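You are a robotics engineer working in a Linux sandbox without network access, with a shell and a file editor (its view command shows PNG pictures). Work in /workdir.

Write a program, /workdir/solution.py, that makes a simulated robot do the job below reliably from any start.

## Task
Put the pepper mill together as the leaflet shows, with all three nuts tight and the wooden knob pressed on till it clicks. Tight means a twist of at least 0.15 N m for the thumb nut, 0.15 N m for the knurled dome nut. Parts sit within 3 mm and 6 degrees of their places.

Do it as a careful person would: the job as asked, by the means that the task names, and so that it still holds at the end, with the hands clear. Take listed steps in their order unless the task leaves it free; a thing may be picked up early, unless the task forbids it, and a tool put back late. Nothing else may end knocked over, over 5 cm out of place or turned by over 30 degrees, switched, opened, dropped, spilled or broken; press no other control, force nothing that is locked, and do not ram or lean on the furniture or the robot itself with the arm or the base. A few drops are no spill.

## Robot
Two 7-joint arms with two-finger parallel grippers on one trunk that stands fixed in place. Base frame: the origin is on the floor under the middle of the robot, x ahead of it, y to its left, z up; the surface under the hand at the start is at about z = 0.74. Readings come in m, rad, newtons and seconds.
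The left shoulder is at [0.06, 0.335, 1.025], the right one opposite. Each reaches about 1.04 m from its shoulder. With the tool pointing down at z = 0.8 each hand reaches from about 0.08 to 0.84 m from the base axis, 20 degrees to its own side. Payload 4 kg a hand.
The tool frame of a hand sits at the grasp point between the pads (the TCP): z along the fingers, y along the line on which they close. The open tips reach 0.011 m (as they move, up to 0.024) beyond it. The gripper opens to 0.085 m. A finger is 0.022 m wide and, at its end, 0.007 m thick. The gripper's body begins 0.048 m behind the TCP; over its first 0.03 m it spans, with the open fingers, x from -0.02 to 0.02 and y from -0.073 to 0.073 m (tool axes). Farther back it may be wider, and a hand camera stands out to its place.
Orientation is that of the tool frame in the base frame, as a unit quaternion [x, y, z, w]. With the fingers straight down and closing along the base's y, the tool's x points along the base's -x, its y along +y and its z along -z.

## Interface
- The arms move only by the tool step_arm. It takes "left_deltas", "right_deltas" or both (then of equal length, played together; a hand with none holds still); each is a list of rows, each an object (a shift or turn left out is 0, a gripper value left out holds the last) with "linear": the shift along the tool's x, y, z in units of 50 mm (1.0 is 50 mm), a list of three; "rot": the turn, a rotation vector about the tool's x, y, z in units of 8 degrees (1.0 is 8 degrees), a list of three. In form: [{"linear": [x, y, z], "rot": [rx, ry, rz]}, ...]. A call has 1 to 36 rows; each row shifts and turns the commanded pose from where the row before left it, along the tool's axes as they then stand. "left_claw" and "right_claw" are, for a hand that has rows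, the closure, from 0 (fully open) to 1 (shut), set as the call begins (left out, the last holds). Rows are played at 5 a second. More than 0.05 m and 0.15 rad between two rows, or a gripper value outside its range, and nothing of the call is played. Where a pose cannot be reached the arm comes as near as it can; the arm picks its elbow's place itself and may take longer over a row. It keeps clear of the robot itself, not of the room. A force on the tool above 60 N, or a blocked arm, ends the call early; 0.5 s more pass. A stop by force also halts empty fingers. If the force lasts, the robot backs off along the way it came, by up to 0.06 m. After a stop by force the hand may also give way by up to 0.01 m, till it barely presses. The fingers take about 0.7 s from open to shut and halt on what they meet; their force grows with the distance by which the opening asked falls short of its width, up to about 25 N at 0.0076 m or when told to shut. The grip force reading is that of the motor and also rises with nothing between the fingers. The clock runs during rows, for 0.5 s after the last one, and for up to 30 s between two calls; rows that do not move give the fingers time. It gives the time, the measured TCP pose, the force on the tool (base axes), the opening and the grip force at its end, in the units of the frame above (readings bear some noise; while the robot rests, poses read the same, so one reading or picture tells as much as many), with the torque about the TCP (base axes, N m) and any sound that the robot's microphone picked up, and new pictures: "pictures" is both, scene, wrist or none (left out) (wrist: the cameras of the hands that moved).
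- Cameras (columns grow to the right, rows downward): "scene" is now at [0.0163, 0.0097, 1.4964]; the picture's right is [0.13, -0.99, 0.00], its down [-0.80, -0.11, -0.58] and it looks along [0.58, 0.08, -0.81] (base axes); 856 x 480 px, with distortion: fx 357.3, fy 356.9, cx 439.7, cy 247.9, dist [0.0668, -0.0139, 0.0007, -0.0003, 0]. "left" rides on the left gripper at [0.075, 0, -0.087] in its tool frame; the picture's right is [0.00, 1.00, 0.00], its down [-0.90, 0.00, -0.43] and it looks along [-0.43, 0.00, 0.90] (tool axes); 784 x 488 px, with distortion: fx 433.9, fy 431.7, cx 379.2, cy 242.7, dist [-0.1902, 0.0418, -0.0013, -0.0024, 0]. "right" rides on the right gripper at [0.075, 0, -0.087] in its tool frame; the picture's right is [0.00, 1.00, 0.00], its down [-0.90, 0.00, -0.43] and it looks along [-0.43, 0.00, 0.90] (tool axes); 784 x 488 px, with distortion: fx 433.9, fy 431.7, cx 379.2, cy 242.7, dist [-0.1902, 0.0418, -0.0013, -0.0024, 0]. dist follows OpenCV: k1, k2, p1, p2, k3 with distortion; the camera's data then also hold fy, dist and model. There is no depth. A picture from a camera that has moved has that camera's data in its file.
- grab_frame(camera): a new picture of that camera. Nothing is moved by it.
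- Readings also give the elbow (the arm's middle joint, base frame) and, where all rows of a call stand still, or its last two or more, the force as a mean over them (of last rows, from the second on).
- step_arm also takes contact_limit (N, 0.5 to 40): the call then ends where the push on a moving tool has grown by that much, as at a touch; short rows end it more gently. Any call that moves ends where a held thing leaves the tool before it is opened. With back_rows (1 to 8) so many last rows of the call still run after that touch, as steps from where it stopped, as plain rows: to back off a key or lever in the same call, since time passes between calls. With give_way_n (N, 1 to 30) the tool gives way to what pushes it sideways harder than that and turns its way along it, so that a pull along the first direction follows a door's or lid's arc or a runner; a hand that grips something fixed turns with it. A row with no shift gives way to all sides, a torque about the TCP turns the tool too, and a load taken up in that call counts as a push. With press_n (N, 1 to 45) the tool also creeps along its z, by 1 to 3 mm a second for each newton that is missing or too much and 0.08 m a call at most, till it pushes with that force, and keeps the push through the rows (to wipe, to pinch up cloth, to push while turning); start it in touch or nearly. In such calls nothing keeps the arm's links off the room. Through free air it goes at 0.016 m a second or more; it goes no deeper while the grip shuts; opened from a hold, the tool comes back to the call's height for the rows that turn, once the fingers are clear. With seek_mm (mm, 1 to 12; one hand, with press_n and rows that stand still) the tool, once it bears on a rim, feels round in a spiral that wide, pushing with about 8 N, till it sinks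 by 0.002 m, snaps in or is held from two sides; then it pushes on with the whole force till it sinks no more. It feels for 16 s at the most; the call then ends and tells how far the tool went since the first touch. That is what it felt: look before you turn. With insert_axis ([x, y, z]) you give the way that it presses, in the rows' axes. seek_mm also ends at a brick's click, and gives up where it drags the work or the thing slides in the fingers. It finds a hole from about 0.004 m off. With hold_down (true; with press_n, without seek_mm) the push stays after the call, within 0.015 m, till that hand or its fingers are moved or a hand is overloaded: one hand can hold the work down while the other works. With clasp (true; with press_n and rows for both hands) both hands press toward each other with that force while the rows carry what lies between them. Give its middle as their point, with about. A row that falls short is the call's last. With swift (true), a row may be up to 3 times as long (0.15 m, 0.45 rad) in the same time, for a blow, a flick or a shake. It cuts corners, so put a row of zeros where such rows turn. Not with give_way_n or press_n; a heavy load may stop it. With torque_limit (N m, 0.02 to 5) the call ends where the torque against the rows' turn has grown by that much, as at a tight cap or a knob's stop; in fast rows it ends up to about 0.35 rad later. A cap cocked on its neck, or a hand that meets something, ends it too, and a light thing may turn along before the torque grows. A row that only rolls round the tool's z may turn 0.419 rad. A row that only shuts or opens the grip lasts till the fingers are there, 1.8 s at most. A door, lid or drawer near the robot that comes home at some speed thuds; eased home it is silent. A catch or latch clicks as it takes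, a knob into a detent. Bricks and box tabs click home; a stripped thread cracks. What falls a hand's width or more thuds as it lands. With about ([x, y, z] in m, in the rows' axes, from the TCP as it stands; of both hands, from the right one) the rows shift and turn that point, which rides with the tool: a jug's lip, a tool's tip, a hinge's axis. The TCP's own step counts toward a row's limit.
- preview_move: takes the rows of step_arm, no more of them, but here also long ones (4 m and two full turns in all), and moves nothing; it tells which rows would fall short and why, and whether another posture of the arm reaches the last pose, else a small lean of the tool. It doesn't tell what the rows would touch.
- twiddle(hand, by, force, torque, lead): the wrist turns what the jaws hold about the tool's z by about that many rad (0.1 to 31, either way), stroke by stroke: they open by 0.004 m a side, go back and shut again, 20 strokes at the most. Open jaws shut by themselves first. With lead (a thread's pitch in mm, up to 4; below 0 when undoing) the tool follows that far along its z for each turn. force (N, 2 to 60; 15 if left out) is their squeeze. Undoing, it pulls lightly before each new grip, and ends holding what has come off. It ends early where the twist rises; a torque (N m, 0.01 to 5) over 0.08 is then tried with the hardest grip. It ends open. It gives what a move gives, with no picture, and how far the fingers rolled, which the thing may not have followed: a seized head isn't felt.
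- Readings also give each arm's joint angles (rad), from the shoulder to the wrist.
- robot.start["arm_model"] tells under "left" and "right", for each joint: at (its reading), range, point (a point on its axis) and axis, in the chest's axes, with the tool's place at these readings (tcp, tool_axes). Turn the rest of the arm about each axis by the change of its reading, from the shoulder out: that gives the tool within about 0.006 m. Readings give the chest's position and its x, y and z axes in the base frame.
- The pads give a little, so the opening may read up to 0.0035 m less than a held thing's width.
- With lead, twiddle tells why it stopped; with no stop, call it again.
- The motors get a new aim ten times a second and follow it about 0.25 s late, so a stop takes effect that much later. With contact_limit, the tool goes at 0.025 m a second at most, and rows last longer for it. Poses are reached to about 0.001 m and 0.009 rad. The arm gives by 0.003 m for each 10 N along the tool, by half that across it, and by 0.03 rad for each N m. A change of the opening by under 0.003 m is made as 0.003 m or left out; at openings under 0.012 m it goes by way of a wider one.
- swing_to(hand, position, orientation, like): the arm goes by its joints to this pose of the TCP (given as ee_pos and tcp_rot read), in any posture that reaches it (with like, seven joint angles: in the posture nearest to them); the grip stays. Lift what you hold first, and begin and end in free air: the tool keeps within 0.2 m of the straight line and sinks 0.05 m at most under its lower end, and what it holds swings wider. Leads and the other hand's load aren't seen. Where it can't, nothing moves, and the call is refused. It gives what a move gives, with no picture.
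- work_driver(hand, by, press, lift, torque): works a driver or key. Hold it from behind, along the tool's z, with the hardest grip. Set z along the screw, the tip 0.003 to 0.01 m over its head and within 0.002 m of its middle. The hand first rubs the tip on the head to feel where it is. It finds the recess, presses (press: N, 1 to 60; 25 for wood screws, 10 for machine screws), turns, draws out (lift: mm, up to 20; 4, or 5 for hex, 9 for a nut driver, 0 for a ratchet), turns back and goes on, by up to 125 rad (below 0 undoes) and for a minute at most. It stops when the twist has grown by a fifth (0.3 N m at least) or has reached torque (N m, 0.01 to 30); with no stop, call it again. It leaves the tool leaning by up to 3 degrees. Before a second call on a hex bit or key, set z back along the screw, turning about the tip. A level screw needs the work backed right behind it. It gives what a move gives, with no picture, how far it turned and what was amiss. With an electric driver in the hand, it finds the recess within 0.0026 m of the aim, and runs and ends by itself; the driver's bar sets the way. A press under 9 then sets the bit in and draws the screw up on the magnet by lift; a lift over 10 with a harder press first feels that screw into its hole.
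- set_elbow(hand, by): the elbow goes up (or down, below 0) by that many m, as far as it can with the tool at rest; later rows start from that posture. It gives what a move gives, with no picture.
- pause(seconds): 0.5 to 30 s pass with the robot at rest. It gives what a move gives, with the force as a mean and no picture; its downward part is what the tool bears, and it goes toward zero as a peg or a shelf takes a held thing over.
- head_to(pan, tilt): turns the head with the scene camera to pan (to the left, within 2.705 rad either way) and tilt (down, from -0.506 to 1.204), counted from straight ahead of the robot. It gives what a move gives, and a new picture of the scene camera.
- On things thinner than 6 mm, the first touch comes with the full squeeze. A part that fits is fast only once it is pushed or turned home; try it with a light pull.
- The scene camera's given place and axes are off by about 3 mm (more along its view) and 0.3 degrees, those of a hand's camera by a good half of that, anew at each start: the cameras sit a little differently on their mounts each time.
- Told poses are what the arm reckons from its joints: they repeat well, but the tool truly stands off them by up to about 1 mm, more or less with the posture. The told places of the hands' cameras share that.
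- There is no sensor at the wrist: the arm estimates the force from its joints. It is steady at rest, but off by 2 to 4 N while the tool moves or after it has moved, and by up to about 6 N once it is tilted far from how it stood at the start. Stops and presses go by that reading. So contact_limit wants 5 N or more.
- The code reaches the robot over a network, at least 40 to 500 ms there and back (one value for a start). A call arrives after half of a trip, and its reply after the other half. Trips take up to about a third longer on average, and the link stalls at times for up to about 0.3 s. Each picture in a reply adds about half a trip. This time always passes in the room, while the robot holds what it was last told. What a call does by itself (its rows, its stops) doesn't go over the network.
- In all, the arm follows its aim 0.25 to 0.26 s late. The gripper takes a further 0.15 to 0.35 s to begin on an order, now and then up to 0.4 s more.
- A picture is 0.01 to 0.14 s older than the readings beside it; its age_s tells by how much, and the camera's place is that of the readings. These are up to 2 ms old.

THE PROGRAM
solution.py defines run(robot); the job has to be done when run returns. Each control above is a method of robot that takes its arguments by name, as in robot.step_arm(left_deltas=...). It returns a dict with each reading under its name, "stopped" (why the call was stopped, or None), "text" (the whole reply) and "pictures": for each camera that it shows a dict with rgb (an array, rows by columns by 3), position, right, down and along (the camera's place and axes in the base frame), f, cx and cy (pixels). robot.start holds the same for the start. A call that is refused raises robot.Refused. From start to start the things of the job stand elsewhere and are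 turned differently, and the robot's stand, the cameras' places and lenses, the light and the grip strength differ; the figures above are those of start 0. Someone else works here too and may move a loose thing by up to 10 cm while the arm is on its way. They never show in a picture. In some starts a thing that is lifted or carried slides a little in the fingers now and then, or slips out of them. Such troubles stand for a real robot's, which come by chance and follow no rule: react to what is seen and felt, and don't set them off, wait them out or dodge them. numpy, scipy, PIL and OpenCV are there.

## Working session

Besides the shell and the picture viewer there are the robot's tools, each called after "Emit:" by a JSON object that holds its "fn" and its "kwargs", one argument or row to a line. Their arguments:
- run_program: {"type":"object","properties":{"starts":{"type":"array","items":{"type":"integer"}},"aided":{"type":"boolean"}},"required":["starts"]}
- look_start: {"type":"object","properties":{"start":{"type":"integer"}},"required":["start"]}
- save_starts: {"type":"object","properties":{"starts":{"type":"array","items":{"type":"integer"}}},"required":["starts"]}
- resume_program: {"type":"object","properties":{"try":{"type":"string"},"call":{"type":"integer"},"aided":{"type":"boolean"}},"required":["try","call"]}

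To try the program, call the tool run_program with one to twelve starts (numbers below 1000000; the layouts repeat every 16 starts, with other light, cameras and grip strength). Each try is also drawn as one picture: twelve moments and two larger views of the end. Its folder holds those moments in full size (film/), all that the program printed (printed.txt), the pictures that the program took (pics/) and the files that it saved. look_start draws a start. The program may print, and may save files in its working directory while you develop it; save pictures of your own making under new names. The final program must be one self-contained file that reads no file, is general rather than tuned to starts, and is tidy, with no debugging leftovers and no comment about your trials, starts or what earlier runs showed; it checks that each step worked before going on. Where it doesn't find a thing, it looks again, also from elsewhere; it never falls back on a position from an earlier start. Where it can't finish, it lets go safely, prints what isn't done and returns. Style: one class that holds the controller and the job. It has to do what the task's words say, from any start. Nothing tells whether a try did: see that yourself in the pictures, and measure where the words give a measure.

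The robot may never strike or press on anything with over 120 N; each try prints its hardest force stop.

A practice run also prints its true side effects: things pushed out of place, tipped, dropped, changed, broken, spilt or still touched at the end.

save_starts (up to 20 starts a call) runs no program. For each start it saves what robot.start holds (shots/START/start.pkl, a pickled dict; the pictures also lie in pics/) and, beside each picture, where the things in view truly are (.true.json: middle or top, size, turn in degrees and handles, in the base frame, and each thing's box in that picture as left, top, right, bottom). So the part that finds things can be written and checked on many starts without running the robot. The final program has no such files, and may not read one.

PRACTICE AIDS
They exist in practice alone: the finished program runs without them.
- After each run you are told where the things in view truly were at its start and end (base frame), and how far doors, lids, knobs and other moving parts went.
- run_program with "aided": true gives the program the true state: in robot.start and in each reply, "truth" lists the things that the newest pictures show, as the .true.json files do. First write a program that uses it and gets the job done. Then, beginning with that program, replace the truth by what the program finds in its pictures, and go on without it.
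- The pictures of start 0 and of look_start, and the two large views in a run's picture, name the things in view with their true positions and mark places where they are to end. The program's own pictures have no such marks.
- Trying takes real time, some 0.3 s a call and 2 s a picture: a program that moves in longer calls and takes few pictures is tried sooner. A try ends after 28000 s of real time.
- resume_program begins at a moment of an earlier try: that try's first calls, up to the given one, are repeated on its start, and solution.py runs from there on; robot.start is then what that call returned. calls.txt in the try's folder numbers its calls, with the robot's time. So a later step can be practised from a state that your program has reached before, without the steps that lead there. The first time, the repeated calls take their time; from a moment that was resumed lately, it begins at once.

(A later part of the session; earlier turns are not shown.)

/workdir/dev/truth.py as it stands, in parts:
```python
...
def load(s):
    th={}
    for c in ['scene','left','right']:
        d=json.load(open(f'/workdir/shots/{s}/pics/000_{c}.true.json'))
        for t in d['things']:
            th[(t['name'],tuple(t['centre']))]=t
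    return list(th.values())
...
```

```bash
cd /workdir && cat src/e_plan.py
```

```text
# ---------------------------------------------------------------- room to move

CORNER, TILE = np.array([100.0, -750.0]), 2.0
MARGINS, MARGIN_COSTS = (1, 2, 4, 7, 12), (50.0, 2.5, 0.8, 0.3, 0.1)


def tiles(points):
    index = np.round((points[..., :2] - CORNER) / TILE).astype(int)
    return np.clip(index[..., 0], 0, 559), np.clip(index[..., 1], 0, 799)


def terrain(points):
    """Height maps of the table with these points on it, grown sideways by each of the margins (in tiles)."""
    heights = np.full((560, 800), TABLE, np.float32)
    np.maximum.at(heights, tiles(points), points[:, 2])
    maps = []
    for ring in range(1, MARGINS[-1] + 1):
        heights = cv2.dilate(heights, cv2.getStructuringElement(cv2.MORPH_RECT if ring % 3 == 1 else cv2.MORPH_CROSS,
                                                                (3, 3)))
        if ring in MARGINS:
            maps.append(heights)
    return np.stack(maps, -1)


def intrusion(ground, body, poses):
    """For each pose and margin, how far the body's points lack their headroom."""
    poses = np.asarray(poses)
    points = body[:, :3] @ poses[:, :3, :3].transpose(0, 2, 1) + poses[:, None, :3, 3]
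    return (ground[tiles(points)] - (points[..., 2] - body[:, 3])[..., None]).max(1)


def crowding(ground, body, poses):
    """A cost for each pose: small where the body comes near things, and large where it would touch them."""
    return np.clip(intrusion(ground, body, poses) / (0.5, 3, 3, 3, 3), 0, 1) @ MARGIN_COSTS


def arched(heights, runs):
    """The lowest profile over these heights that has one crest, and no slope steeper than two in one."""
    sloped = (heights - 2 * abs(runs[:, None] - runs)).max(1)
    return np.minimum(np.maximum.accumulate(sloped), np.maximum.accumulate(sloped[::-1])[::-1])


def hidden(screens, points, eye):
    """The share of the points that the (shape, pose) screens hide from the eye."""
    return np.any([blocked(s, carry(inverse(T), points), carry(inverse(T), eye)) for s, T in screens], 0).mean()


# ---------------------------------------------------------------- grips

def pinch(width, low, high, pitch, *frames):
    """A way to hold a part: its width between the pads, the ends of the line of touch, the greatest pitch
    of the tool, and frames whose y is the way the fingers close and whose z is the line of touch."""
    return SimpleNamespace(width=width, low=low, high=high, pitch=pitch, frames=frames or [np.eye(4)])


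def endwise(length):
    """The pinch that holds a round part by its ends, to get it out of a tight place."""
    F = shift(z=length / 2) @ turn(Z * -90) @ turn(X * 90)
    return pinch(length, -3, 6, 45, F, F @ turn(Z * 180))


PINCHES = {
    "drawer": [pinch(6.8, 19, 34, 15, shift(-24, 3.2), shift(24, 3.2))],
    "burr": [pinch(39.8, 17, 30, 180)],
    "shaft": [pinch(9.9, 64, 86, 135), pinch(9.9, 25, 50, 105)],
    "cone": [pinch(17.6, 27, 42, 180), endwise(42.0)],
    "hopper": [pinch(4.6, 2, 18, 30, shift(0, -34.6, 23) @ turn(X * 20.5)),
               pinch(63.5, 3, 12.5, 105, shift(z=12.5) @ turn(X * 180))],
    "bridge": [pinch(23.9, 0, 7.8, 45)],
    "nut": [pinch(24.2, 4, 13.7, 180), endwise(13.7)],
    "bush": [pinch(22.8, 8.2, 16.6, 180), endwise(16.6)],
    "collar": [pinch(33.8, 0, 7.6, 60)],
    "crank": [pinch(22.0, 0, 7.8, 45, shift(4))],
    "dome": [pinch(24.6, 1, 12, 180), endwise(19.0)],
    "knob": [pinch(30.0, 20, 30, 180), endwise(34.0)],
}
SPARE = 14.0
REVERSIBLE = ("burr", "bridge", "collar")

# The tilts at which a part may be set down, in order of choice, where it is not only upright.
PUT_DOWN = {"nut": (0, 90), "bush": (0, 90), "dome": (0, 90), "knob": (0, 77), "cone": (0, 96), "shaft": (90,),
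            "hopper": (0, 75)}


def finger_places(way):
    """Poses of the finger tips on a line of touch, each with a cost."""
    touch = np.outer(np.linspace(way.low, way.high, 20), Z)
    for pitch in range(-way.pitch, way.pitch + 1, 15):
        R = pointing_down(0, pitch)
        offsets = [(across, 0, 0) for across in (0, -5, 5, -9, 9) if abs(across) <= abs(pitch) / 3]
        offsets += [(0, 0, deeper) for deeper in (3, 6) if abs(abs(pitch) - 90) < 20]
        for offset, height in product(offsets, np.linspace(way.low - 4, way.high + 4, 23)):
            tips = placed(R, height * Z + carry(R, offset))
            x, _, z = carry(inverse(tips), touch).T
            covered = ((abs(x) < 9) & (z < -1.5) & (z > -34)).mean()
            length = covered * (way.high - way.low)
            if length > 2.4 and z.min() > -30:
                shallow = max(0, min(6.5, 0.62 * (way.high - way.low)) - length)
                cost = 1.6 * (1 - covered) + 1.5 * shallow + abs(z.max() + 3) / 30
                yield cost + abs(pitch) / 60 + abs(offset[0]) / 30, tips


@lru_cache(maxsize=None)
def grips(kind):
    """Each grip's cost and pinch, and the tool's pose in the part's frame before and after the pads square it."""
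    yaws = (0, 180) if kind in ("drawer", "crank", "hopper") else (0,)
    rolls = (0, -5, 5, -10, 10) if kind in ("drawer", "crank", "bridge") else (0,)
    found = []
    for rank, way in enumerate(PINCHES[kind]):
        for (cost, tips), F, yaw, roll in product(finger_places(way), way.frames, yaws, rolls):
            G, back = F @ turn(Z * yaw) @ tips, shift(z=-tip_reach(way.width))
            found.append(SimpleNamespace(cost=cost + abs(roll) / 8 + 4 * rank, pinch=way,
                                         T=G @ turn(X * roll) @ back, squared=G @ back))
    return sorted(found, key=lambda grip: grip.cost)


def fingers(width):
    """The gripper's points as it stands open round a part, and those of its tips when they are shut on it."""
    wide, shut = gripper_points(width + SPARE), gripper_points(width)
    return np.r_[wide + (0, 0, tip_reach(width) - tip_reach(width + SPARE), 0), shut[shut[:, 3] < 3]]


def squeezed(way, T):
    """A part's pose in the tool's frame once the pads have centred and squared it."""
    F = T @ way.frames[0]
    touch = carry(F, carry(inverse(F), Z * (tip_reach(way.width) - 6)) * (1, 0, 1))
    return pose(touch * (1, 0, 1)) @ swing(F[:3, 1], Y * np.sign(F[1, 1])) @ pose(-touch) @ T


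def spun(kind, T):
    """The poses that differ from T by a turn that leaves the part as it is."""
    return np.array([T @ turn(Z * a) for a in range(0, 360, {**PERIOD, "shaft": 90, "dome": 45}.get(kind, 15))])


def flipped(kind, T):
    return T @ about(pose(SHAPES[kind].middle), turn(X * 180))


def resting(kind, T, floor):
    """T, raised or lowered until the part touches the floor."""
    return moved(T, Z * (floor - carry(T, SHAPES[kind].skin[:, 0])[:, 2].min()))


def way_out(T):
    """The steepest direction in which the fingers slide off what lies between them."""
    return unit(Z - T[2, 1] * T[:3, 1])


# ---------------------------------------------------------------- the leaflet's steps

def stage(kind, seat, *ledges, deep=None):
    """A part's seat in the case's frame, the heights at which it may catch on its way down,
    and the height that it has to get below before it is let go."""
    return SimpleNamespace(kind=kind, seat=seat, ledges=ledges, deep=deep or seat[2, 3] + 3.0)


SHAFT_TIP, SQUARE_TOP, SQUARE_FOOT, PIN_TOP = 158.8, 147.4, 139.5, 165.8
BURR_TOP, BEARING_TOP, BRIDGE_TOP = 88.0, 64.0, 123.0
ON_SHAFT = (SHAFT_TIP, SQUARE_TOP, SQUARE_FOOT)
STEPS = {
    "drawer": stage("drawer", shift(0, -56.7, 8)),
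    "outer burr": stage("burr", shift(z=58), DECK),
    "shaft": stage("shaft", shift(z=50), BEARING_TOP),
    "cone burr": stage("cone", shift(z=BEARING_TOP), *ON_SHAFT, BURR_TOP),
    "hopper": stage("hopper", shift(z=DECK), BURR_TOP),
    "bridge": stage("bridge", shift(z=SHOULDER), SHAFT_TIP, POST_TOP),
    "left thumb nut": stage("nut", shift(-POST_X, 0, BRIDGE_TOP), POST_TOP, deep=POST_TOP - 2.3),
    "right thumb nut": stage("nut", shift(POST_X, 0, BRIDGE_TOP), POST_TOP, deep=POST_TOP - 2.3),
    "bush": stage("bush", shift(z=SHOULDER), *ON_SHAFT, BRIDGE_TOP),
    "collar": stage("collar", shift(z=131.8), *ON_SHAFT),
    "crank": stage("crank", shift(z=139.8), SHAFT_TIP, SQUARE_TOP),
    "dome nut": stage("dome", shift(z=148.4), SHAFT_TIP, deep=SHAFT_TIP - 2.3),
    "knob": stage("knob", shift(CRANK_ARM, 0, 147.8), PIN_TOP, deep=PIN_TOP - 5),
}
DRAWER_OUT, DRAWER_HALF_IN = shift(0, -176, 10.2), shift(0, -108, 10.2)
MOVING = ("shaft", "crank", "knob")

# Where to try again, as x, y and yaw, when a part catches on a ledge.
PROBES = [(0, 0, 0)] * 2 + [(*radius * heading(a)[:2], 0) for radius, first in ((0.9, 0), (1.8, 30))
                            for a in first + np.array([0, 180, 60, 240, 120, 300])]
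TWISTS = [(0, 0, side * a) for a in range(4, 46, 4) for side in (1, -1)]

# Where the drawer's way in is checked, as y, and how much higher it is tried when it catches.
DRAWER_STOPS = (-160, -144, -126, -108)
DRAWER_RISES = (0, 2, -2, 3.5, -3.5)
PUSH_OFFSET = 29.7  # from the drawer's front to the TCP, when the side of the fingers touches its knob


@lru_cache(maxsize=None)
def mill_shape(names):
    """The case with these parts at their seats; those that sit loosely only hide things."""
    pieces = [SHAPES["case"]]
    for name in names:
        s = posed(SHAPES[STEPS[name].kind], STEPS[name].seat)
        firm = STEPS[name].kind in ("burr", "bridge", "nut")
        pieces.append(s if firm else shape(skin=[s.skin], bands=[s.bands], hulls=[s.hulls]))
    return joined(*pieces)


def in_bearing(shaft, fitted):
    """The shaft's pose with its foot in the bearing, leaning as it did but no more than the fitted parts allow."""
    foot = STEPS["shaft"].seat[:3, 3]
    lean = turn_vector(swing(Z, carry(shaft, 100 * Z) - foot))
    most = 0.0 if "bush" in fitted else 2.6 if "bridge" in fitted else 6.0
    return pose(foot) @ turn(unit(lean) * min(norm(lean), most)) @ turn(Z * bearing(shaft[:3, 0]))


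def in_lane(case, points, margin):
    """Which points lie in the drawer's way into the case."""
    x, y, _ = carry(inverse(case), points).T
    return (abs(x) < 51 + margin) & (y < 0) & (y > DRAWER_OUT[1, 3] - 20 - margin)
```

```bash
cd /workdir && cat src/a_geometry.py && cat src/z_run.py && cat dev/lg.py && ls dev
```

```text
"""Assembles the pepper mill with two arms, guided by the hand cameras and by touch.

Lengths are in mm and angles in degrees; a pose is a 4x4 matrix in the base frame.
"""
from functools import lru_cache
from itertools import islice, product
from types import SimpleNamespace

import cv2
import numpy as np
from scipy.spatial.transform import Rotation

X, Y, Z = np.eye(3)


# ---------------------------------------------------------------- poses

def unit(v):
    v = np.asarray(v, float)
    return v / np.maximum(np.linalg.norm(v, axis=-1, keepdims=True), 1e-12)


def norm(v):
    return float(np.linalg.norm(v))


def pose(position=(0, 0, 0), rotation=None):
    T = np.eye(4)
    T[:3, 3] = position
    if rotation is not None:
        T[:3, :3] = rotation
    return T


def shift(x=0.0, y=0.0, z=0.0):
    return pose((x, y, z))


def turn(vector):
    """The pose that turns by a rotation vector."""
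    return pose(rotation=cv2.Rodrigues(np.radians(np.asarray(vector, float)))[0])


def turn_vector(T):
    return np.degrees(Rotation.from_matrix(T[:3, :3]).as_rotvec())


def inverse(T):
    return np.linalg.inv(T)


def carry(T, points):
    return np.asarray(points, float) @ T[:3, :3].T + T[:3, 3]


def placed(T, position):
    return pose(position, T[:3, :3])


def moved(T, by):
    return placed(T, T[:3, 3] + by)


def angle(a, b):
    return float(np.degrees(np.arccos(np.clip(unit(a) @ unit(b), -1, 1))))


def bearing(v):
    return float(np.degrees(np.arctan2(v[1], v[0])))


def heading(degrees):
    return np.array([np.cos(np.radians(degrees)), np.sin(np.radians(degrees)), 0.0])


def wrapped(degrees, period=360.0):
    return (degrees + period / 2) % period - period / 2


def about(F, T):
    """The motion T, given in the frame F, as a motion in the base frame."""
    return F @ T @ inverse(F)


def levelled(T, z):
    """T set upright at the height z."""
    return shift(*T[:2, 3], z) @ turn(Z * bearing(T[:3, 0]))


def swing(a, b):
    """The shortest turn that takes direction a to direction b."""
    axis = np.cross(a, b)
    return turn(unit(axis if norm(axis) > 1e-9 else X) * angle(a, b))


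def pointing_down(yaw, pitch=0.0):
    """A tool whose camera faces the bearing yaw, its fingers raised that way by pitch."""
    return turn(Z * yaw) @ turn(-Y * pitch) @ np.diag([-1.0, 1.0, -1.0, 1.0])


# ---------------------------------------------------------------- shapes

def shape(edges=(), skin=(), bands=(), hulls=()):
    """Edge samples (place, direction, both faces' normals), skin samples (place, normal)
    and what blocks the sight: bands of revolution and convex hulls."""
    def stack(rows, *size):
        return np.concatenate([np.zeros((0, *size))] + [np.reshape(r, (-1, *size)) for r in rows])
    edges, skin = stack(edges, 4, 3), stack(skin, 2, 3)
    points = np.concatenate([edges[:, 0], skin[:, 0]])
    return SimpleNamespace(edges=edges, skin=skin, bands=stack(bands, 6), hulls=stack(hulls, 6, 4),
                           middle=(points.min(0) + points.max(0)) / 2)


def joined(*shapes):
    return shape(*([getattr(s, key) for s in shapes] for key in ("edges", "skin", "bands", "hulls")))


def posed(s, T):
    """The shape in another frame; one with bands may only be shifted and turned about z."""
    R, p = T[:3, :3], T[:3, 3]
    edges, skin, hulls = s.edges @ R.T, s.skin @ R.T, s.hulls.copy()
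    edges[:, 0] += p
    skin[:, 0] += p
    hulls[..., :3] = s.hulls[..., :3] @ R.T
    hulls[..., 3] += hulls[..., :3] @ p
    bands = s.bands + [0, 0, 0, p[2], 0, p[2]]
    bands[:, :2] = s.bands[:, :2] @ R[:2, :2].T + p[:2]
    return shape([edges], [skin], [bands], [hulls])


def bundle(*columns):
    return np.stack(np.broadcast_arrays(*columns), -2)


def steps(length, pitch):
    count = max(1, int(round(length / pitch)))
    return ((np.arange(count) + 0.5) / count)[:, None]


def spokes(count):
    a = 2 * np.pi * steps(count, 1)[:, 0]
    radial = np.stack([np.cos(a), np.sin(a), 0 * a], -1)
    return radial, np.cross(Z, radial)


def line(a, b, first, second, pitch=2.0):
    a, b = np.array(a, float), np.array(b, float)
    return bundle(a + steps(norm(b - a), pitch) * (b - a), unit(b - a), first, second)


def lathe(section, pitch=1.5):
    """A body of revolution about z from its closed counter-clockwise (r, z) section."""
    ends = np.array(section, float)
    runs = np.roll(ends, -1, 0) - ends
    normals = unit(runs[:, ::-1] * [1, -1])
    edges, skin, bands = [], [], []
    for i, ((r, z), (dr, dz), (nr, nz)) in enumerate(zip(ends, runs, normals)):
        if r == 0 and dr == 0:
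            continue
        bands.append([0, 0, r, z, r + dr, z + (dz or 0.02)])
        if r > 0:
            out, along = spokes(max(12, round(2 * np.pi * r / pitch)))
            before = normals[i - 1]
            edges.append(bundle(r * out + z * Z, along, nr * out + nz * Z, before[0] * out + before[1] * Z))
        out, along = spokes(36)
        for t in steps(np.hypot(dr, dz), pitch)[:, 0]:
            if dz:
                faces = [nr * unit(out + side * np.tan(np.pi / 36) * along) + nz * Z for side in (1, -1)]
                edges.append(bundle((r + t * dr) * out + (z + t * dz) * Z, unit(dr * out + dz * Z), *faces))
            ring, _ = spokes(max(4, round(2 * np.pi * (r + t * dr) / pitch)))
            skin.append(bundle((r + t * dr) * ring + (z + t * dz) * Z, nr * ring + nz * Z))
    return shape(edges, skin, bands)


def rod(radius, z0, z1):
    return lathe([(0, z0), (radius, z0), (radius, z1), (0, z1)])


def tube(inner, outer, z0, z1):
    return lathe([(inner, z0), (outer, z0), (outer, z1), (inner, z1)])


def block(x0, x1, y0, y1, z0, z1, pitch=2.5):
    """A box that hides things and has a skin, but no edges."""
    low, high = np.array([x0, y0, z0], float), np.array([x1, y1, z1], float)
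    skin = []
    for k in range(3):
        for level, sign in ((low[k], -1), (high[k], 1)):
            spans = [[level] if j == k else np.linspace(low[j], high[j], 2 + int((high[j] - low[j]) / pitch))
                     for j in range(3)]
            skin.append(bundle(np.stack(np.meshgrid(*spans), -1).reshape(-1, 3), sign * np.eye(3)[k]))
    planes = np.c_[np.r_[np.eye(3), -np.eye(3)], np.r_[high, -low]]
    return shape(skin=skin, hulls=[planes])


def frame(corners, z0, z1, pitch=2.0):
    """The edges of an upright prism with counter-clockwise corners."""
    corners = np.c_[np.array(corners, float), np.zeros(len(corners))]
    nexts = np.roll(corners, -1, 0)
    out = unit(np.cross(nexts - corners, Z))
    edges = []
    for i, (a, b) in enumerate(zip(corners, nexts)):
        edges += [line(a + z1 * Z, b + z1 * Z, Z, out[i], pitch), line(a + z0 * Z, b + z0 * Z, -Z, out[i], pitch),
                  line(a + z0 * Z, a + z1 * Z, out[i - 1], out[i], pitch)]
    return shape(edges)


def rectangle(x0, x1, y0, y1):
    return [(x0, y0), (x1, y0), (x1, y1), (x0, y1)]


def box(x0, x1, y0, y1, z0, z1, pitch=2.0):
    return joined(block(x0, x1, y0, y1, z0, z1), frame(rectangle(x0, x1, y0, y1), z0, z1, pitch))


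def mark(corners, normal, pitch=2.0):
    """A closed line on a face: the mouth of a hole or the border of a label."""
    corners = np.array(corners, float)
    return shape([line(a, b, normal, unit(normal + 2 * unit(np.cross(normal, b - a))), pitch)
                  for a, b in zip(corners, np.roll(corners, -1, 0))])


def mouths(corners, z0, z1, pitch=1.5):
    """Both ends of a hole through a plate."""
    return joined(*(mark([(x, y, z) for x, y in corners], normal, pitch) for z, normal in ((z0, -Z), (z1, Z))))


def circle(radius, x=0.0):
    count = max(12, round(4 * radius))
    return spokes(count)[0][:, :2] * radius / np.cos(np.pi / count) + (x, 0)


def blocked(s, points, eye):
    """For each point, whether the shape stands between it and the eye, and not right at the eye."""
    rays = eye - points - 20 * unit(eye - points)
    hit = np.zeros(len(points), bool)
    with np.errstate(all="ignore"):
        if len(s.bands):
            cx, cy, r0, z0, r1, z1 = s.bands.T
            slope = (r1 - r0) / (z1 - z0)
            px, py, pz = points[:, :1] - cx, points[:, 1:2] - cy, points[:, 2:]
            dx, dy, dz = rays[:, :1], rays[:, 1:2], rays[:, 2:]
            r, dr = r0 + slope * (pz - z0), slope * dz
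            a, b, c = dx * dx + dy * dy - dr * dr, px * dx + py * dy - r * dr, px * px + py * py - r * r
            root = np.sqrt(b * b - a * c)
            for t in ((-b - root) / a, (-b + root) / a):
                z = pz + t * dz
                hit |= ((t > 0) & (t < 1) & ((z - z0) * (z - z1) <= 0)).any(1)
        if len(s.hulls):
            planes = s.hulls.reshape(-1, 4)
            rate = (rays @ planes[:, :3].T).reshape(-1, len(s.hulls), 6) + 1e-9
            t = (planes[:, 3] - points @ planes[:, :3].T).reshape(rate.shape) / rate
            enter, leave = np.where(rate < 0, t, 0).max(2), np.where(rate > 0, t, 1).min(2)
            hit |= (np.maximum(enter, 0) < np.minimum(leave, 1)).any(1)
    return hit


def run(robot):
    MillBuilder(robot).build()
import sys,re
run,a,b=sys.argv[1],int(sys.argv[2]),int(sys.argv[3]); on=False
for l in open(f'/workdir/runs/{run}/log.txt'):
    m=re.match(r'(\d+) t=(\S+) w=\d+ (\S+) (\S+) (.*)',l)
    if m:
        n=int(m[1]); on=a<=n<=b
        if on and m[3]!='grab_frame':
            r=m[5]; r=re.sub(r'STOP stopped in row (\d+) \(\w+ hand\): (.{0,34}).*?(heard: .*)?$',r'STOP@\1 \2 \3',r); r=re.sub(r" q67=\[.*?\]",'',r); r=r.replace("'",'').replace('_deltas','').replace('contact_limit','lim')
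            print(n,m[2],'<'.join(m[4].split('<')[:3]),r[:170].rstrip())
    elif on and l.startswith('   #'): print(l[3:].rstrip()[:240])
base.py
build.sh
bundle.py
collect.py
crops.py
cs.py
ct.py
drops.py
explore.py
fake.py
fin.py
fit0.py
fit1.py
gv.py
ht.py
lg.py
lib.py
lint.py
meas.py
mont.py
mount.py
mt.py
pad0.py
pad1.py
pr.py
pt.py
py
rec.py
recal.py
rg.py
seq.py
sets.py
stack.py
sub.py
sv.py
t1.py
t2.py
t_search.py
trace.py
truth.py
tune.py
```

```bash
cd /workdir && python3 dev/lg.py 017_start43 70 92 | cut -c1-330
```

```text
# gauge drawer case 0.69 d[ 0.1 -0.8  0.1] -0.2 | HELD 0.52 [   0.1 -126.2   10. ] lean[ 0.1 -0. ] y0.5 d[ 0.4 -0.4 -0.3]
71 168.8 steer<slide<slide_in {left: 1, lim: 7} l:[493.1, 7.1, 789.9] F[-0.6, -0.3, -0.2] g6.7/24.7
72 169.7 steer<slide<slide_in {left: 1, lim: 7} l:[495.6, 7.6, 789.1] F[-0.4, -0.4, -0.1] g7.1/24.4
73 171.7 steer<slide<slide_in {left: 6, lim: 7} l:[511.0, 3.5, 788.8] F[0.4, 0.9, -0.2] g6.7/24.5
# gauge drawer case 0.69 d[ 0.1  0.8 -0.6] -0.1 | HELD 0.54 [  -1.  -108.3   10.8] lean[0.4 0.5] y-0.5 d[-0.  -1.5 -0.6]
76 176.0 set_fingers<let_go<release {left: 1, left_claw: 0.755} l:[510.9, 3.5, 789.0] F[-0.3, 0.4, 0.2] g21.2/0.0
77 177.7 let_go<release<fit {left: 5} l:[510.8, 2.7, 829.2] F[0.8, -0.9, -1.1] g21.2/0.0
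# gauge drawer case 0.73 d[-0.7  0.  -0.7] 0.0 | drawer 0.58 [  -0.4 -108.3    0.8] lean[8.1 0. ] y-0.3
80 188.1 travel<park<bring {left: 32} l:[349.2, 501.2, 1041.2] F[1.2, 0.8, -0.5] g21.2/0.1
81 193.7 travel<bring<push_drawer {right: 21, right_claw: 1.0} r:[466.6, -20.2, 829.6] F[0.2, -0.9, 0.0] g0.0/20.3  right hand out of reach, approached as far as the arm can: row 18 (row 18: joint 1 at it
82 195.0 travel<bring<push_drawer {right: 6, right_claw: 1.0} r:[467.4, -20.3, 828.7] F[-0.1, -0.6, 0.5] g0.0/20.5  right hand out of reach, approached as far as the arm can: row 3 (row 3: joint 1 at its
# TROUBLE drawer an arm fell short of its goal
# CHECKPOINT trouble 82 cpu 135
83 196.8 notice_loss<recover<persist {seconds: 1}
84 199.2 steer<clear_hands<recover {right: 8, lim: 15} r:[466.7, -23.0, 869.1] F[1.2, -0.4, -1.7] g0.0/20.3
85 203.4 travel<park<clear_hands {right: 17} r:[351.6, -500.2, 1042.4] F[-0.7, -1.0, -0.6] g0.0/20.7
86 207.6 travel<bring<push_drawer {right: 18, right_claw: 1.0} r:[459.5, -37.1, 833.5] F[-0.8, -0.3, -0.9] g0.0/20.6  right hand out of reach, approached as far as the arm can: row 16 (row 16: joint 1 at
87 209.0 travel<bring<push_drawer {right: 5, right_claw: 1.0} r:[460.4, -37.0, 833.4] F[-0.8, 0.5, -0.3] g0.0/20.2  right hand out of reach, approached as far as the arm can: row 3 (row 3: joint 1 at its
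# TROUBLE drawer an arm fell short of its goal
# CHECKPOINT trouble 87 cpu 135
88 210.8 notice_loss<recover<persist {seconds: 1}
89 213.1 steer<clear_hands<recover {right: 8, lim: 15} r:[460.0, -36.6, 873.3] F[-0.4, -0.7, -0.4] g0.0/20.5
90 217.4 travel<park<clear_hands {right: 17} r:[350.0, -499.1, 1040.6] F[0.4, 0.8, -0.5] g0.0/20.1
91 221.6 travel<bring<push_drawer {right: 18, right_claw: 1.0} r:[459.3, -35.8, 833.0] F[1.7, 0.4, -0.3] g0.0/20.3  right hand out of reach, approached as far as the arm can: row 16 (row 16: joint 1 at it
92 223.0 travel<bring<push_drawer {right: 5, right_claw: 1.0} r:[460.4, -34.8, 832.4] F[0.9, -1.1, -0.7] g0.0/19.9  right hand out of reach, approached as far as the arm can: row 3 (row 3: joint 1 at its
# TROUBLE drawer an arm fell short of its goal
# CHECKPOINT trouble 92 cpu 135
```

```bash
cd /workdir && grep -n "def posture" -A32 src/b_parts.py; grep -h "out of reach\|as far as" runs/017_*/log.txt | sed -E 's/.*(hand out of reach.*)/\1/' | cut -c1-260 | sed -E 's/row [0-9]+/row N/g' | sort | uniq -c | sort -rn | head -30
```

```text
72:def posture(hand, shoulder, poses):
73-    """With the elbow up: the wrist's distance from the shoulder, its bend and its roll (0 to 360)."""
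74-    poses = np.asarray(poses)
75-    arm = poses[..., :3, 3] - WRIST_TO_TCP * poses[..., :3, 2] - shoulder
76-    stretch, way = np.linalg.norm(arm, axis=-1, keepdims=True), unit(arm)
77-    along = np.clip((stretch ** 2 + UPPER_ARM ** 2 - FOREARM ** 2) / (2 * stretch), 0, UPPER_ARM)
78-    elbow = along * way + np.sqrt(UPPER_ARM ** 2 - along ** 2) * unit(Z - way[..., 2:] * way)
79-    x, y, z = np.einsum("...i,...ij->j...", unit(arm - elbow), poses[..., :3, :3])
80-    return stretch[..., 0], np.degrees(np.arccos(np.clip(z, -1, 1))), -SIDE[hand] * np.degrees(np.arctan2(y, -x)) % 360
81-
82-
83-def eye_pose(target, distance, yaw, tilt):
84-    """The tool's pose at which its camera looks at the target toward yaw, tilt degrees off straight down."""
85-    R = pointing_down(yaw, tilt - SIGHT_ANGLE)
86-    return placed(R, target - carry(R, CAMERA + distance * SIGHT))
87-
88-
89-def lean_and_yaw(T):
90-    """A tool's orientation as a lean (rotation vector) from pointing down at some yaw."""
91-    lean = swing(-Z, T[:3, 2])
92-    return turn_vector(lean), bearing(-(inverse(lean) @ T)[:3, 0])
93-
94-
95-# ---------------------------------------------------------------- the mill's parts
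96-
97-TABLE, BOARD, RIBS = 740.0, 748.0, 756.0
98-DECK, SHOULDER, POST_TOP, POST_X = 75.0, 115.0, 134.8, 50.0
99-CRANK_ARM = 78.0
100-
101-
102-def case_shape():
103-    """Its x points to the right of someone who faces the drawer's opening."""
104-    wall, pocket = 59.7, 20.55
     15 hand out of reach, approached as far as the arm can: row N (row N: joint 4 at its end (1 is at the shoulder); short by 0.003 m and 0.017 rad)
      6 hand out of reach, approached as far as the arm can: row N (row N: joint 1 at its end (1 is at the shoulder); short by 0.01 m and 0.105 rad)
      5 hand out of reach, approached as far as the arm can: row N (row N: joint 1 at its end (1 is at the shoulder); short by 0.035 m and 0.105 rad)
      5 hand out of reach, approached as far as the arm can: row N (row N: joint 1 at its end (1 is at the shoulder); short by 0.034 m and 0.105 rad)
      4 hand out of reach, approached as far as the arm can: row N (row N: joint 4, 6 at its end (1 is at the shoulder); short by 0.003 m and 0.017 rad)
      4 hand out of reach, approached as far as the arm can: row N (row N: joint 1 at its end (1 is at the shoulder); short by 0.036 m and 0.105 rad)
      4 hand out of reach, approached as far as the arm can: row N (row N: joint 1 at its end (1 is at the shoulder); short by 0.009 m and 0.105 rad)
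      3 hand out of reach, approached as far as the arm can: row N (row N: joint 6, 7 at its end (1 is at the shoulder); short by 0.003 m and 0.122 rad)
      2 hand out of reach, approached as far as the arm can: row N (row N: joint 6, 7 at its end (1 is at the shoulder); short by 0.038 m and 0.14 rad)
      2 hand out of reach, approached as far as the arm can: row N (row N: joint 6, 7 at its end (1 is at the shoulder); short by 0.004 m and 0.122 rad)
      2 hand out of reach, approached as far as the arm can: row N (row N: joint 1 at its end (1 is at the shoulder); short by 0.005 m and 0.052 rad)
      1 hand out of reach, approached as far as the arm can: row N (row N: the arm would meet the other arm; short by 0.003 m and 0.0 rad)
      1 hand out of reach, approached as far as the arm can: row N (row N: joint 6, 7 at its end (1 is at the shoulder); short by 0.034 m and 0.122 rad)
      1 hand out of reach, approached as far as the arm can: row N (row N: joint 6, 7 at its end (1 is at the shoulder); short by 0.006 m and 0.0 rad)
      1 hand out of reach, approached as far as the arm can: row N (row N: joint 6, 7 at its end (1 is at the shoulder); short by 0.003 m and 0.14 rad)
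      1 hand out of reach, approached as far as the arm can: row N (row N: joint 6, 7 at its end (1 is at the shoulder); short by 0.002 m and 0.087 rad)
      1 hand out of reach, approached as far as the arm can: row N (row N: joint 6, 7 at its end (1 is at the shoulder); short by 0.002 m and 0.07 rad)
      1 hand out of reach, approached as far as the arm can: row N (row N: joint 4, 6 at its end (1 is at the shoulder); short by 0.022 m and 0.017 rad)
      1 hand out of reach, approached as far as the arm can: row N (row N: joint 4, 6 at its end (1 is at the shoulder); short by 0.02 m and 0.0 rad)
      1 hand out of reach, approached as far as the arm can: row N (row N: joint 4, 6 at its end (1 is at the shoulder); short by 0.013 m and 0.0 rad)
      1 hand out of reach, approached as far as the arm can: row N (row N: joint 4 at its end (1 is at the shoulder); short by 0.02 m and 0.0 rad)
      1 hand out of reach, approached as far as the arm can: row N (row N: joint 3, 4, 6, 7 at its end (1 is at the shoulder); short by 0.031 m and 0.017 rad)
      1 hand out of reach, approached as far as the arm can: row N (row N: joint 1 at its end (1 is at the shoulder); short by 0.017 m and 0.122 rad)
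      1 hand out of reach, approached as far as the arm can: row N (row N: joint 1 at its end (1 is at the shoulder); short by 0.011 m and 0.122 rad)
      1 hand out of reach, approached as far as the arm can: row N (row N: joint 1 at its end (1 is at the shoulder); short by 0.01 m and 0.087 rad)
      1 hand out of reach, approached as far as the arm can: row N (row N: joint 1 at its end (1 is at the shoulder); short by 0.01 m and 0.07 rad)
      1 hand out of reach, approached as far as the arm can: row N (row N: joint 1 at its end (1 is at the shoulder); short by 0.008 m and 0.07 rad)
      1 hand out of reach, approached as far as the arm can: row N (row N: joint 1 at its end (1 is at the shoulder); short by 0.008 m and 0.017 rad)
      1 hand out of reach, approached as far as the arm can: row N (row N: joint 1 at its end (1 is at the shoulder); short by 0.006 m and 0.052 rad)
```

```bash
cd /workdir && for r in 43 49 38; do echo == $r; grep -h "out of reach" runs/017_start$r/log.txt | head -4 | cut -c1-700; done; dev/py - <<'E'
import pickle,numpy as np
s=pickle.load(open('/workdir/shots/0/start.pkl','rb'))
np.set_printoptions(precision=4,suppress=True)
for h in ('left','right'):
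    m=s['arm_model'][h]
    print(h,{k:(np.array(v).tolist()) for k,v in m.items()})
E
```

```text
== 43
16 t=21.3 w=41 step_arm travel<overview<survey<assemble<persist<build {'left_deltas': 10, 'left_claw': 0.0, 'right_deltas': 10, 'right_claw': 0.0} l:[690.9, 279.8, 976.5] F[-1.2, -0.6, -0.2] g85.3/0.1 q67=[1.353, 2.36] r:[678.5, -138.6, 975.7] F[0.0, -0.5, -0.5] g85.3/0.0 q67=[1.761, 1.939]  right hand out of reach, approached as far as the arm can: row 6 (row 6: joint 1 at its end (1 is at the shoulder); short by 0.008 m and 0.017 rad)
81 t=193.7 w=913 step_arm travel<bring<push_drawer<assemble<persist<build {'right_deltas': 21, 'right_claw': 1.0} r:[466.6, -20.2, 829.6] F[0.2, -0.9, 0.0] g0.0/20.3 q67=[1.424, -2.007]  right hand out of reach, approached as far as the arm can: row 18 (row 18: joint 1 at its end (1 is at the shoulder); short by 0.008 m and 0.07 rad)
82 t=195.0 w=914 step_arm travel<bring<push_drawer<assemble<persist<build {'right_deltas': 6, 'right_claw': 1.0} r:[467.4, -20.3, 828.7] F[-0.1, -0.6, 0.5] g0.0/20.5 q67=[1.422, -2.004]  right hand out of reach, approached as far as the arm can: row 3 (row 3: joint 1 at its end (1 is at the shoulder); short by 0.01 m and 0.087 rad)
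86 t=207.6 w=930 step_arm travel<bring<push_drawer<assemble<persist<build {'right_deltas': 18, 'right_claw': 1.0} r:[459.5, -37.1, 833.5] F[-0.8, -0.3, -0.9] g0.0/20.6 q67=[1.475, -1.913]  right hand out of reach, approached as far as the arm can: row 16 (row 16: joint 1 at its end (1 is at the shoulder); short by 0.036 m and 0.105 rad)
== 49
117 t=311.1 w=1141 step_arm travel<bring<fit<assemble<persist<build {'left_deltas': 24} l:[633.1, 90.8, 912.7] F[1.0, 1.1, -1.6] g9.9/27.8 q67=[1.672, -1.482]  left hand out of reach, approached as far as the arm can: row 11 (row 11: joint 1 at its end (1 is at the shoulder); short by 0.011 m and 0.122 rad)
118 t=312.6 w=1143 step_arm travel<bring<fit<assemble<persist<build {'left_deltas': 16} l:[631.4, 88.8, 913.1] F[1.0, 0.2, -0.7] g9.9/27.8 q67=[1.669, -1.454]  left hand out of reach, approached as far as the arm can: row 3 (row 3: joint 1 at its end (1 is at the shoulder); short by 0.01 m and 0.105 rad)
120 t=316.2 w=1149 step_arm travel<bring<fit<assemble<persist<build {'left_deltas': 16} l:[630.2, 87.7, 912.7] F[1.1, 0.9, -0.6] g9.9/27.7 q67=[1.672, -1.415]  left hand out of reach, approached as far as the arm can: row 3 (row 3: joint 1 at its end (1 is at the shoulder); short by 0.009 m and 0.105 rad)
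121 t=317.7 w=1151 step_arm travel<bring<fit<assemble<persist<build {'left_deltas': 16} l:[628.4, 85.7, 912.9] F[1.2, 0.5, -0.5] g9.9/27.7 q67=[1.658, -1.405]  left hand out of reach, approached as far as the arm can: row 3 (row 3: joint 1 at its end (1 is at the shoulder); short by 0.009 m and 0.105 rad)
== 38
98 t=215.9 w=1089 step_arm travel<bring<fit<assemble<persist<build {'left_deltas': 9} l:[478.6, -180.7, 872.8] F[-0.1, -0.4, 0.9] g6.8/29.8 q67=[1.97, -2.985]  left hand out of reach, approached as far as the arm can: row 3 (row 3: joint 4 at its end (1 is at the shoulder); short by 0.02 m and 0.0 rad)
103 t=235.9 w=1120 step_arm steer<slide<slide_in<fit<assemble<persist {'left_deltas': 10, 'contact_limit': 7} l:[478.4, -181.0, 825.5] F[-0.3, 0.4, 0.4] g6.8/29.9 q67=[1.927, -2.986]  left hand out of reach, approached as far as the arm can: row 2 (row 2: joint 4 at its end (1 is at the shoulder); short by 0.003 m and 0.017 rad)
112 t=255.0 w=1156 step_arm steer<slide<slide_in<fit<assemble<persist {'left_deltas': 10, 'contact_limit': 7} l:[469.6, -169.1, 808.1] F[0.2, 0.0, 0.6] g6.8/29.8 q67=[1.972, -2.991]  left hand out of reach, approached as far as the arm can: row 1 (row 1: joint 4 at its end (1 is at the shoulder); short by 0.003 m and 0.017 rad)
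117 t=267.0 w=1177 step_arm steer<slide<slide_in<fit<assemble<persist {'left_deltas': 12, 'contact_limit': 7} l:[465.4, -164.0, 801.9] F[0.7, 0.4, 1.2] g6.8/30.0 q67=[1.99, -2.997]  left hand out of reach, approached as far as the arm can: row 9 (row 9: joint 4 at its end (1 is at the shoulder); short by 0.003 m and 0.017 rad)
left {'at': [0.0288, 0.31625, -0.6182, 1.35734, 0.18151, 1.5235, 2.51083], 'range': [[-3.05433, 3.05433], [-2.19911, 2.19911], [-3.05433, 3.05433], [0.03491, 2.53073], [-3.05433, 3.05433], [-2.04204, 2.04204], [-3.05433, 3.05433]], 'point': [[0.06, 0.33, -0.1284], [0.0602, 0.3354, 0.0], [0.1257, 0.3399, 0.1999], [0.1875, 0.3329, 0.401], [0.3518, 0.2048, 0.3925], [0.4371, 0.1422, 0.3876], [0.4372, 0.142, 0.2202]], 'axis': [[0.0, 0.0, -1.0], [0.0289, 0.9996, 0.0], [0.3109, -0.009, 0.9504], [0.5741, 0.7987, -0.1802], [0.8062, -0.5899, -0.0464], [0.5905, 0.807, 0.0001], [0.0007, -0.0004, -1.0]], 'slides': [False, False, False, False, False, False, False], 'tcp': [0.4373, 0.1419, 0.0781], 'tool_axes': [[-1.0, 0.0009, -0.0007], [0.0009, 1.0, -0.0004], [0.0007, -0.0004, -1.0]]}
right {'at': [0.08954, 0.31625, -0.551, 1.33343, 0.16371, 1.53624, 2.51921], 'range': [[-3.05433, 3.05433], [-2.19911, 2.19911], [-3.05433, 3.05433], [0.03491, 2.53073], [-3.05433, 3.05433], [-2.04204, 2.04204], [-3.05433, 3.05433]], 'point': [[0.06, -0.33, -0.1284], [0.0605, -0.3354, 0.0], [0.1262, -0.3359, 0.1999], [0.1878, -0.3249, 0.4009], [0.3532, -0.1981, 0.3949], [0.439, -0.1361, 0.3912], [0.439, -0.1359, 0.2238]], 'axis': [[0.0, 0.0, 1.0], [-0.0894, 0.996, 0.0], [-0.3098, -0.0278, -0.9504], [-0.5718, 0.8041, 0.1629], [-0.8112, -0.5838, 0.0341], [-0.5841, 0.8117, 0.0001], [-0.0003, -0.0003, 1.0]], 'slides': [False, False, False, False, False, False, False], 'tcp': [0.439, -0.1359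, 0.0817], 'tool_axes': [[-1.0, -0.0014, -0.0003], [-0.0014, 1.0, 0.0003], [0.0003, 0.0003, -1.0]]}
```

```bash
cd /workdir && cat dev/lib.py | head -80; cat dev/trace.py | head -120; ls runs/017_start43 | head -30
```

```text
import glob,pickle,sys,time,json
_src=''.join(open(f).read() for f in sorted(glob.glob('/workdir/src/[a-y]_*.py'))); open('/tmp/lib_src.py','w').write(_src); exec(compile(_src,'/tmp/lib_src.py','exec'))
from meas import L,tile
np.set_printoptions(precision=2,suppress=True,linewidth=200)
NAMES={'pepper mill case':'case','mill drawer':'drawer','square outer burr':'burr','mill shaft':'shaft','cone burr':'cone','copper hopper':'hopper','mill bridge':'bridge','brass bush':'bush','steel collar':'collar','mill crank':'crank','thumb nut':'nut','knurled dome nut':'dome','wooden crank knob':'knob'}
MID={'case':(0,5,67.5),'drawer':(0,44.5,17),'burr':(0,0,15),'shaft':(0,0,54.5),'cone':(0,0,21),'hopper':(0,0,20),'bridge':(0,0,4),'bush':(0,0,8.5),'collar':(0,0,4),'crank':(37.5,0,13),'nut':(0,0,7),'dome':(0,0,9.5),'knob':(0,0,17)}
def tpose(t):
    k=NAMES[t['name']]; return pose(np.array(t['centre'])*1000)@turn(Z*t['yaw'])@pose(-np.array(MID[k],float))
def toolT(st,h): return pose(np.array(st[h+'_ee_pos'])*1000,Rotation.from_quat(st[h+'_tcp_rot']).as_matrix())
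def loadview(f,h=None,corr=np.eye(4)):
    a=L(f); v=make_view(a['pic'],corr); v.raw=a['pic']['rgb']; v.truth=a.get('truth'); v.st=a['st']
    v.screens=[(gripper(a['st'][k+'_finger_gap']*1000),toolT(a['st'],k)) for k in('left','right')]
    return v
def overlay(v,things,size=420,pad=12,screens=(),gamma=0.7,box=None,dots=True):
    pts=[]
    for k,(s,T) in enumerate(things):
        p,w=outline(v,s,T,[*screens,*things[:k],*things[k+1:]])
        if len(p):
            px,n=in_picture(v,T,s.edges[p]); o,c=nearest_edges(v,px,n,2.0); pts.append(np.c_[px,o,c])
    pts=np.concatenate(pts) if pts else np.array([[392,244,0,0.]])
    lo,hi=(pts[:,:2].min(0)-pad,pts[:,:2].max(0)+pad) if box is None else (np.array(box[:2]),np.array(box[2:]))
    k=size/max(hi-lo); c=(lo+hi)/2; wh=np.ceil((hi-lo)*k).astype(int)
    M=np.array([[-k,0,wh[0]/2+k*c[0]],[0,-k,wh[1]/2+k*c[1]]])
    im=cv2.warpAffine((255*(v.raw/255.)**gamma).astype(np.uint8),M,tuple(wh),flags=cv2.INTER_CUBIC)
    for x,y,o,cl in pts if dots else []:
        q=M@[x,y,1]; cv2.circle(im,(int(q[0]*16),int(q[1]*16)),16,(0,255,0) if abs(o)<0.8 and cl>0.3 else (255,0,255) if cl>0.3 else (0,120,255),-1,cv2.LINE_AA,4)
    return im
def label(im,t):
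    cv2.putText(im,t,(2,12),0,0.45,(0,0,0),3); cv2.putText(im,t,(2,12),0,0.45,(255,255,0),1); return im
def show(T): return f"p{T[:3,3]} tilt {angle(T[:3,2],Z):.1f} yaw {bearing(T[:3,0]):.1f}"

def startview(s,h):
    st=pickle.load(open(f'/workdir/shots/{s}/start.pkl','rb')); v=make_view(st['pictures'][h]); v.raw=st['pictures'][h]['rgb']; v.st=st; return v
class Rec(MillBuilder):
    """a recorded run: views with calibrated mounts"""
    def __init__(s,d):
        s.d=d='/workdir/runs/'+d; s.files=sorted(glob.glob(d+'/v[0-9]*.pkl')); s.mount={h:np.eye(4) for h in HANDS}; s.tint={}
        ck=sorted(glob.glob(d+'/ck_*.pkl')); v=pickle.load(open(ck[-1],'rb')) if ck else {}
        if isinstance(v,dict) and v.get('tint'): s.mount,s.tint=v['mount'],v['tint']; return
        for h in HANDS:
            vs=[s.view(f) for f in [f for f in s.files if f[-5]==h[0]][:3]]; s.state=vs[0].st; s.calibrate(h,vs)
    def say(s,*a): pass
    def view(s,f):
        if not isinstance(f,str): f=[x for x in s.files if int(x[-8:-5])==f and x[-5]!='s'][0]
        h={'l':'left','r':'right'}[f[-5]]; v=loadview(f,corr=s.mount[h]); v.tool=toolT(v.st,h); v.hand=h; v.n=int(f[-8:-5])
        if h in s.tint: balance(v,s.tint[h])
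        return v
np.set_printoptions(precision=1,suppress=True,linewidth=200)
class _Over(Exception): pass
class Dev(MillBuilder):
    finished=None
    def say(s,*a): print('   #',*[f'{x:.2f}' if isinstance(x,float) else x for x in a],file=s.robot.log,flush=True)
    def where(s,kind,T): return f"{carry(T,SHAPES[kind].middle)} T{angle(T[:3,2],Z):.0f} y{bearing(T[:3,0]):.0f}"
    def told(s,T):
        l,y=lean_and_yaw(T); return f"{T[:3,3]} lean {norm(l):.0f} yaw {y:.0f}"
    def checkpoint(s,tag):
        _pickle.dump({k:v for k,v in vars(s).items() if k not in('robot','state')},open(f'ck_{s.robot.n:03d}.pkl','wb')); s.say('CHECKPOINT',tag,s.robot.n,f'cpu {_time.process_time():.0f}')
        if _time.time()-s.robot.t0>_LIMIT: raise _Over
    def trace_trouble(s,name,e):
        s.say('TROUBLE',name,e); print(s.robot.n,'TROUBLE',name,str(e)[:150]); s.checkpoint('trouble')
    def trace_gauge(s,name,views,things,poses,supports,names):
        C=poses[0]; d=inverse(things[0][1])@C; out=[f'case {supports[0]:.2f} d{d[:3,3]} {bearing(d[:3,0]):.1f}']
        for n,th,T,u in zip(names+['HELD'],things[1:],poses[1:],supports[1:]):
            l=inverse(C)@T; out.append(f'| {n} {u:.2f} {l[:3,3]} lean{turn_vector(swing(Z,l[:3,2]))[:2]} y{bearing(l[:3,0]):.1f}'+(f' d{carry(inverse(th[1]@th[2]),carry(T,th[2][:3,3]))}' if n=='HELD' else ''))
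        s.say('gauge',name,*out)
        _pickle.dump({'name':name,'names':names,'fitted':list(s.fitted),'held':s.held.part.kind if s.held else None,'ns':[v.n for v in views],'cams':[v.T for v in views],'mount':s.mount,'before':[t[1:] for t in things],'poses':poses,'screens':[(k,T) for k,T in s.fixtures if k in('leaflet','holder')]},open(f'g{s.robot.n:03d}.pkl','wb'))
def run(robot):
    r=robot if type(robot).__name__=='Fake' else _Recorder(robot)
    if _CK:
        d=Dev.__new__(Dev); vars(d).update(_CK['vars']); d.robot=r; d.state=dict(robot.start); r.n=_CK['n']
    else: d=Dev(r); d.finished=[]
    try: d.build()
    except _Over: print('time limit')
    print('wall',round(_time.time()-r.t0),'cpu',round(_time.process_time()),'calls',r.n,'done',len(d.finished))
calls.txt
ck_000.pkl
ck_082.pkl
ck_087.pkl
ck_092.pkl
ck_097.pkl
ck_102.pkl
ck_107.pkl
ck_112.pkl
ck_117.pkl
film
film.png
g052.pkl
g055.pkl
g060.pkl
g065.pkl
g070.pkl
g075.pkl
g079.pkl
log.txt
pics
printed.txt
solution.py
v000l.pkl
v000r.pkl
v000s.pkl
v002l.pkl
v003r.pkl
v005l.pkl
v006r.pkl
```

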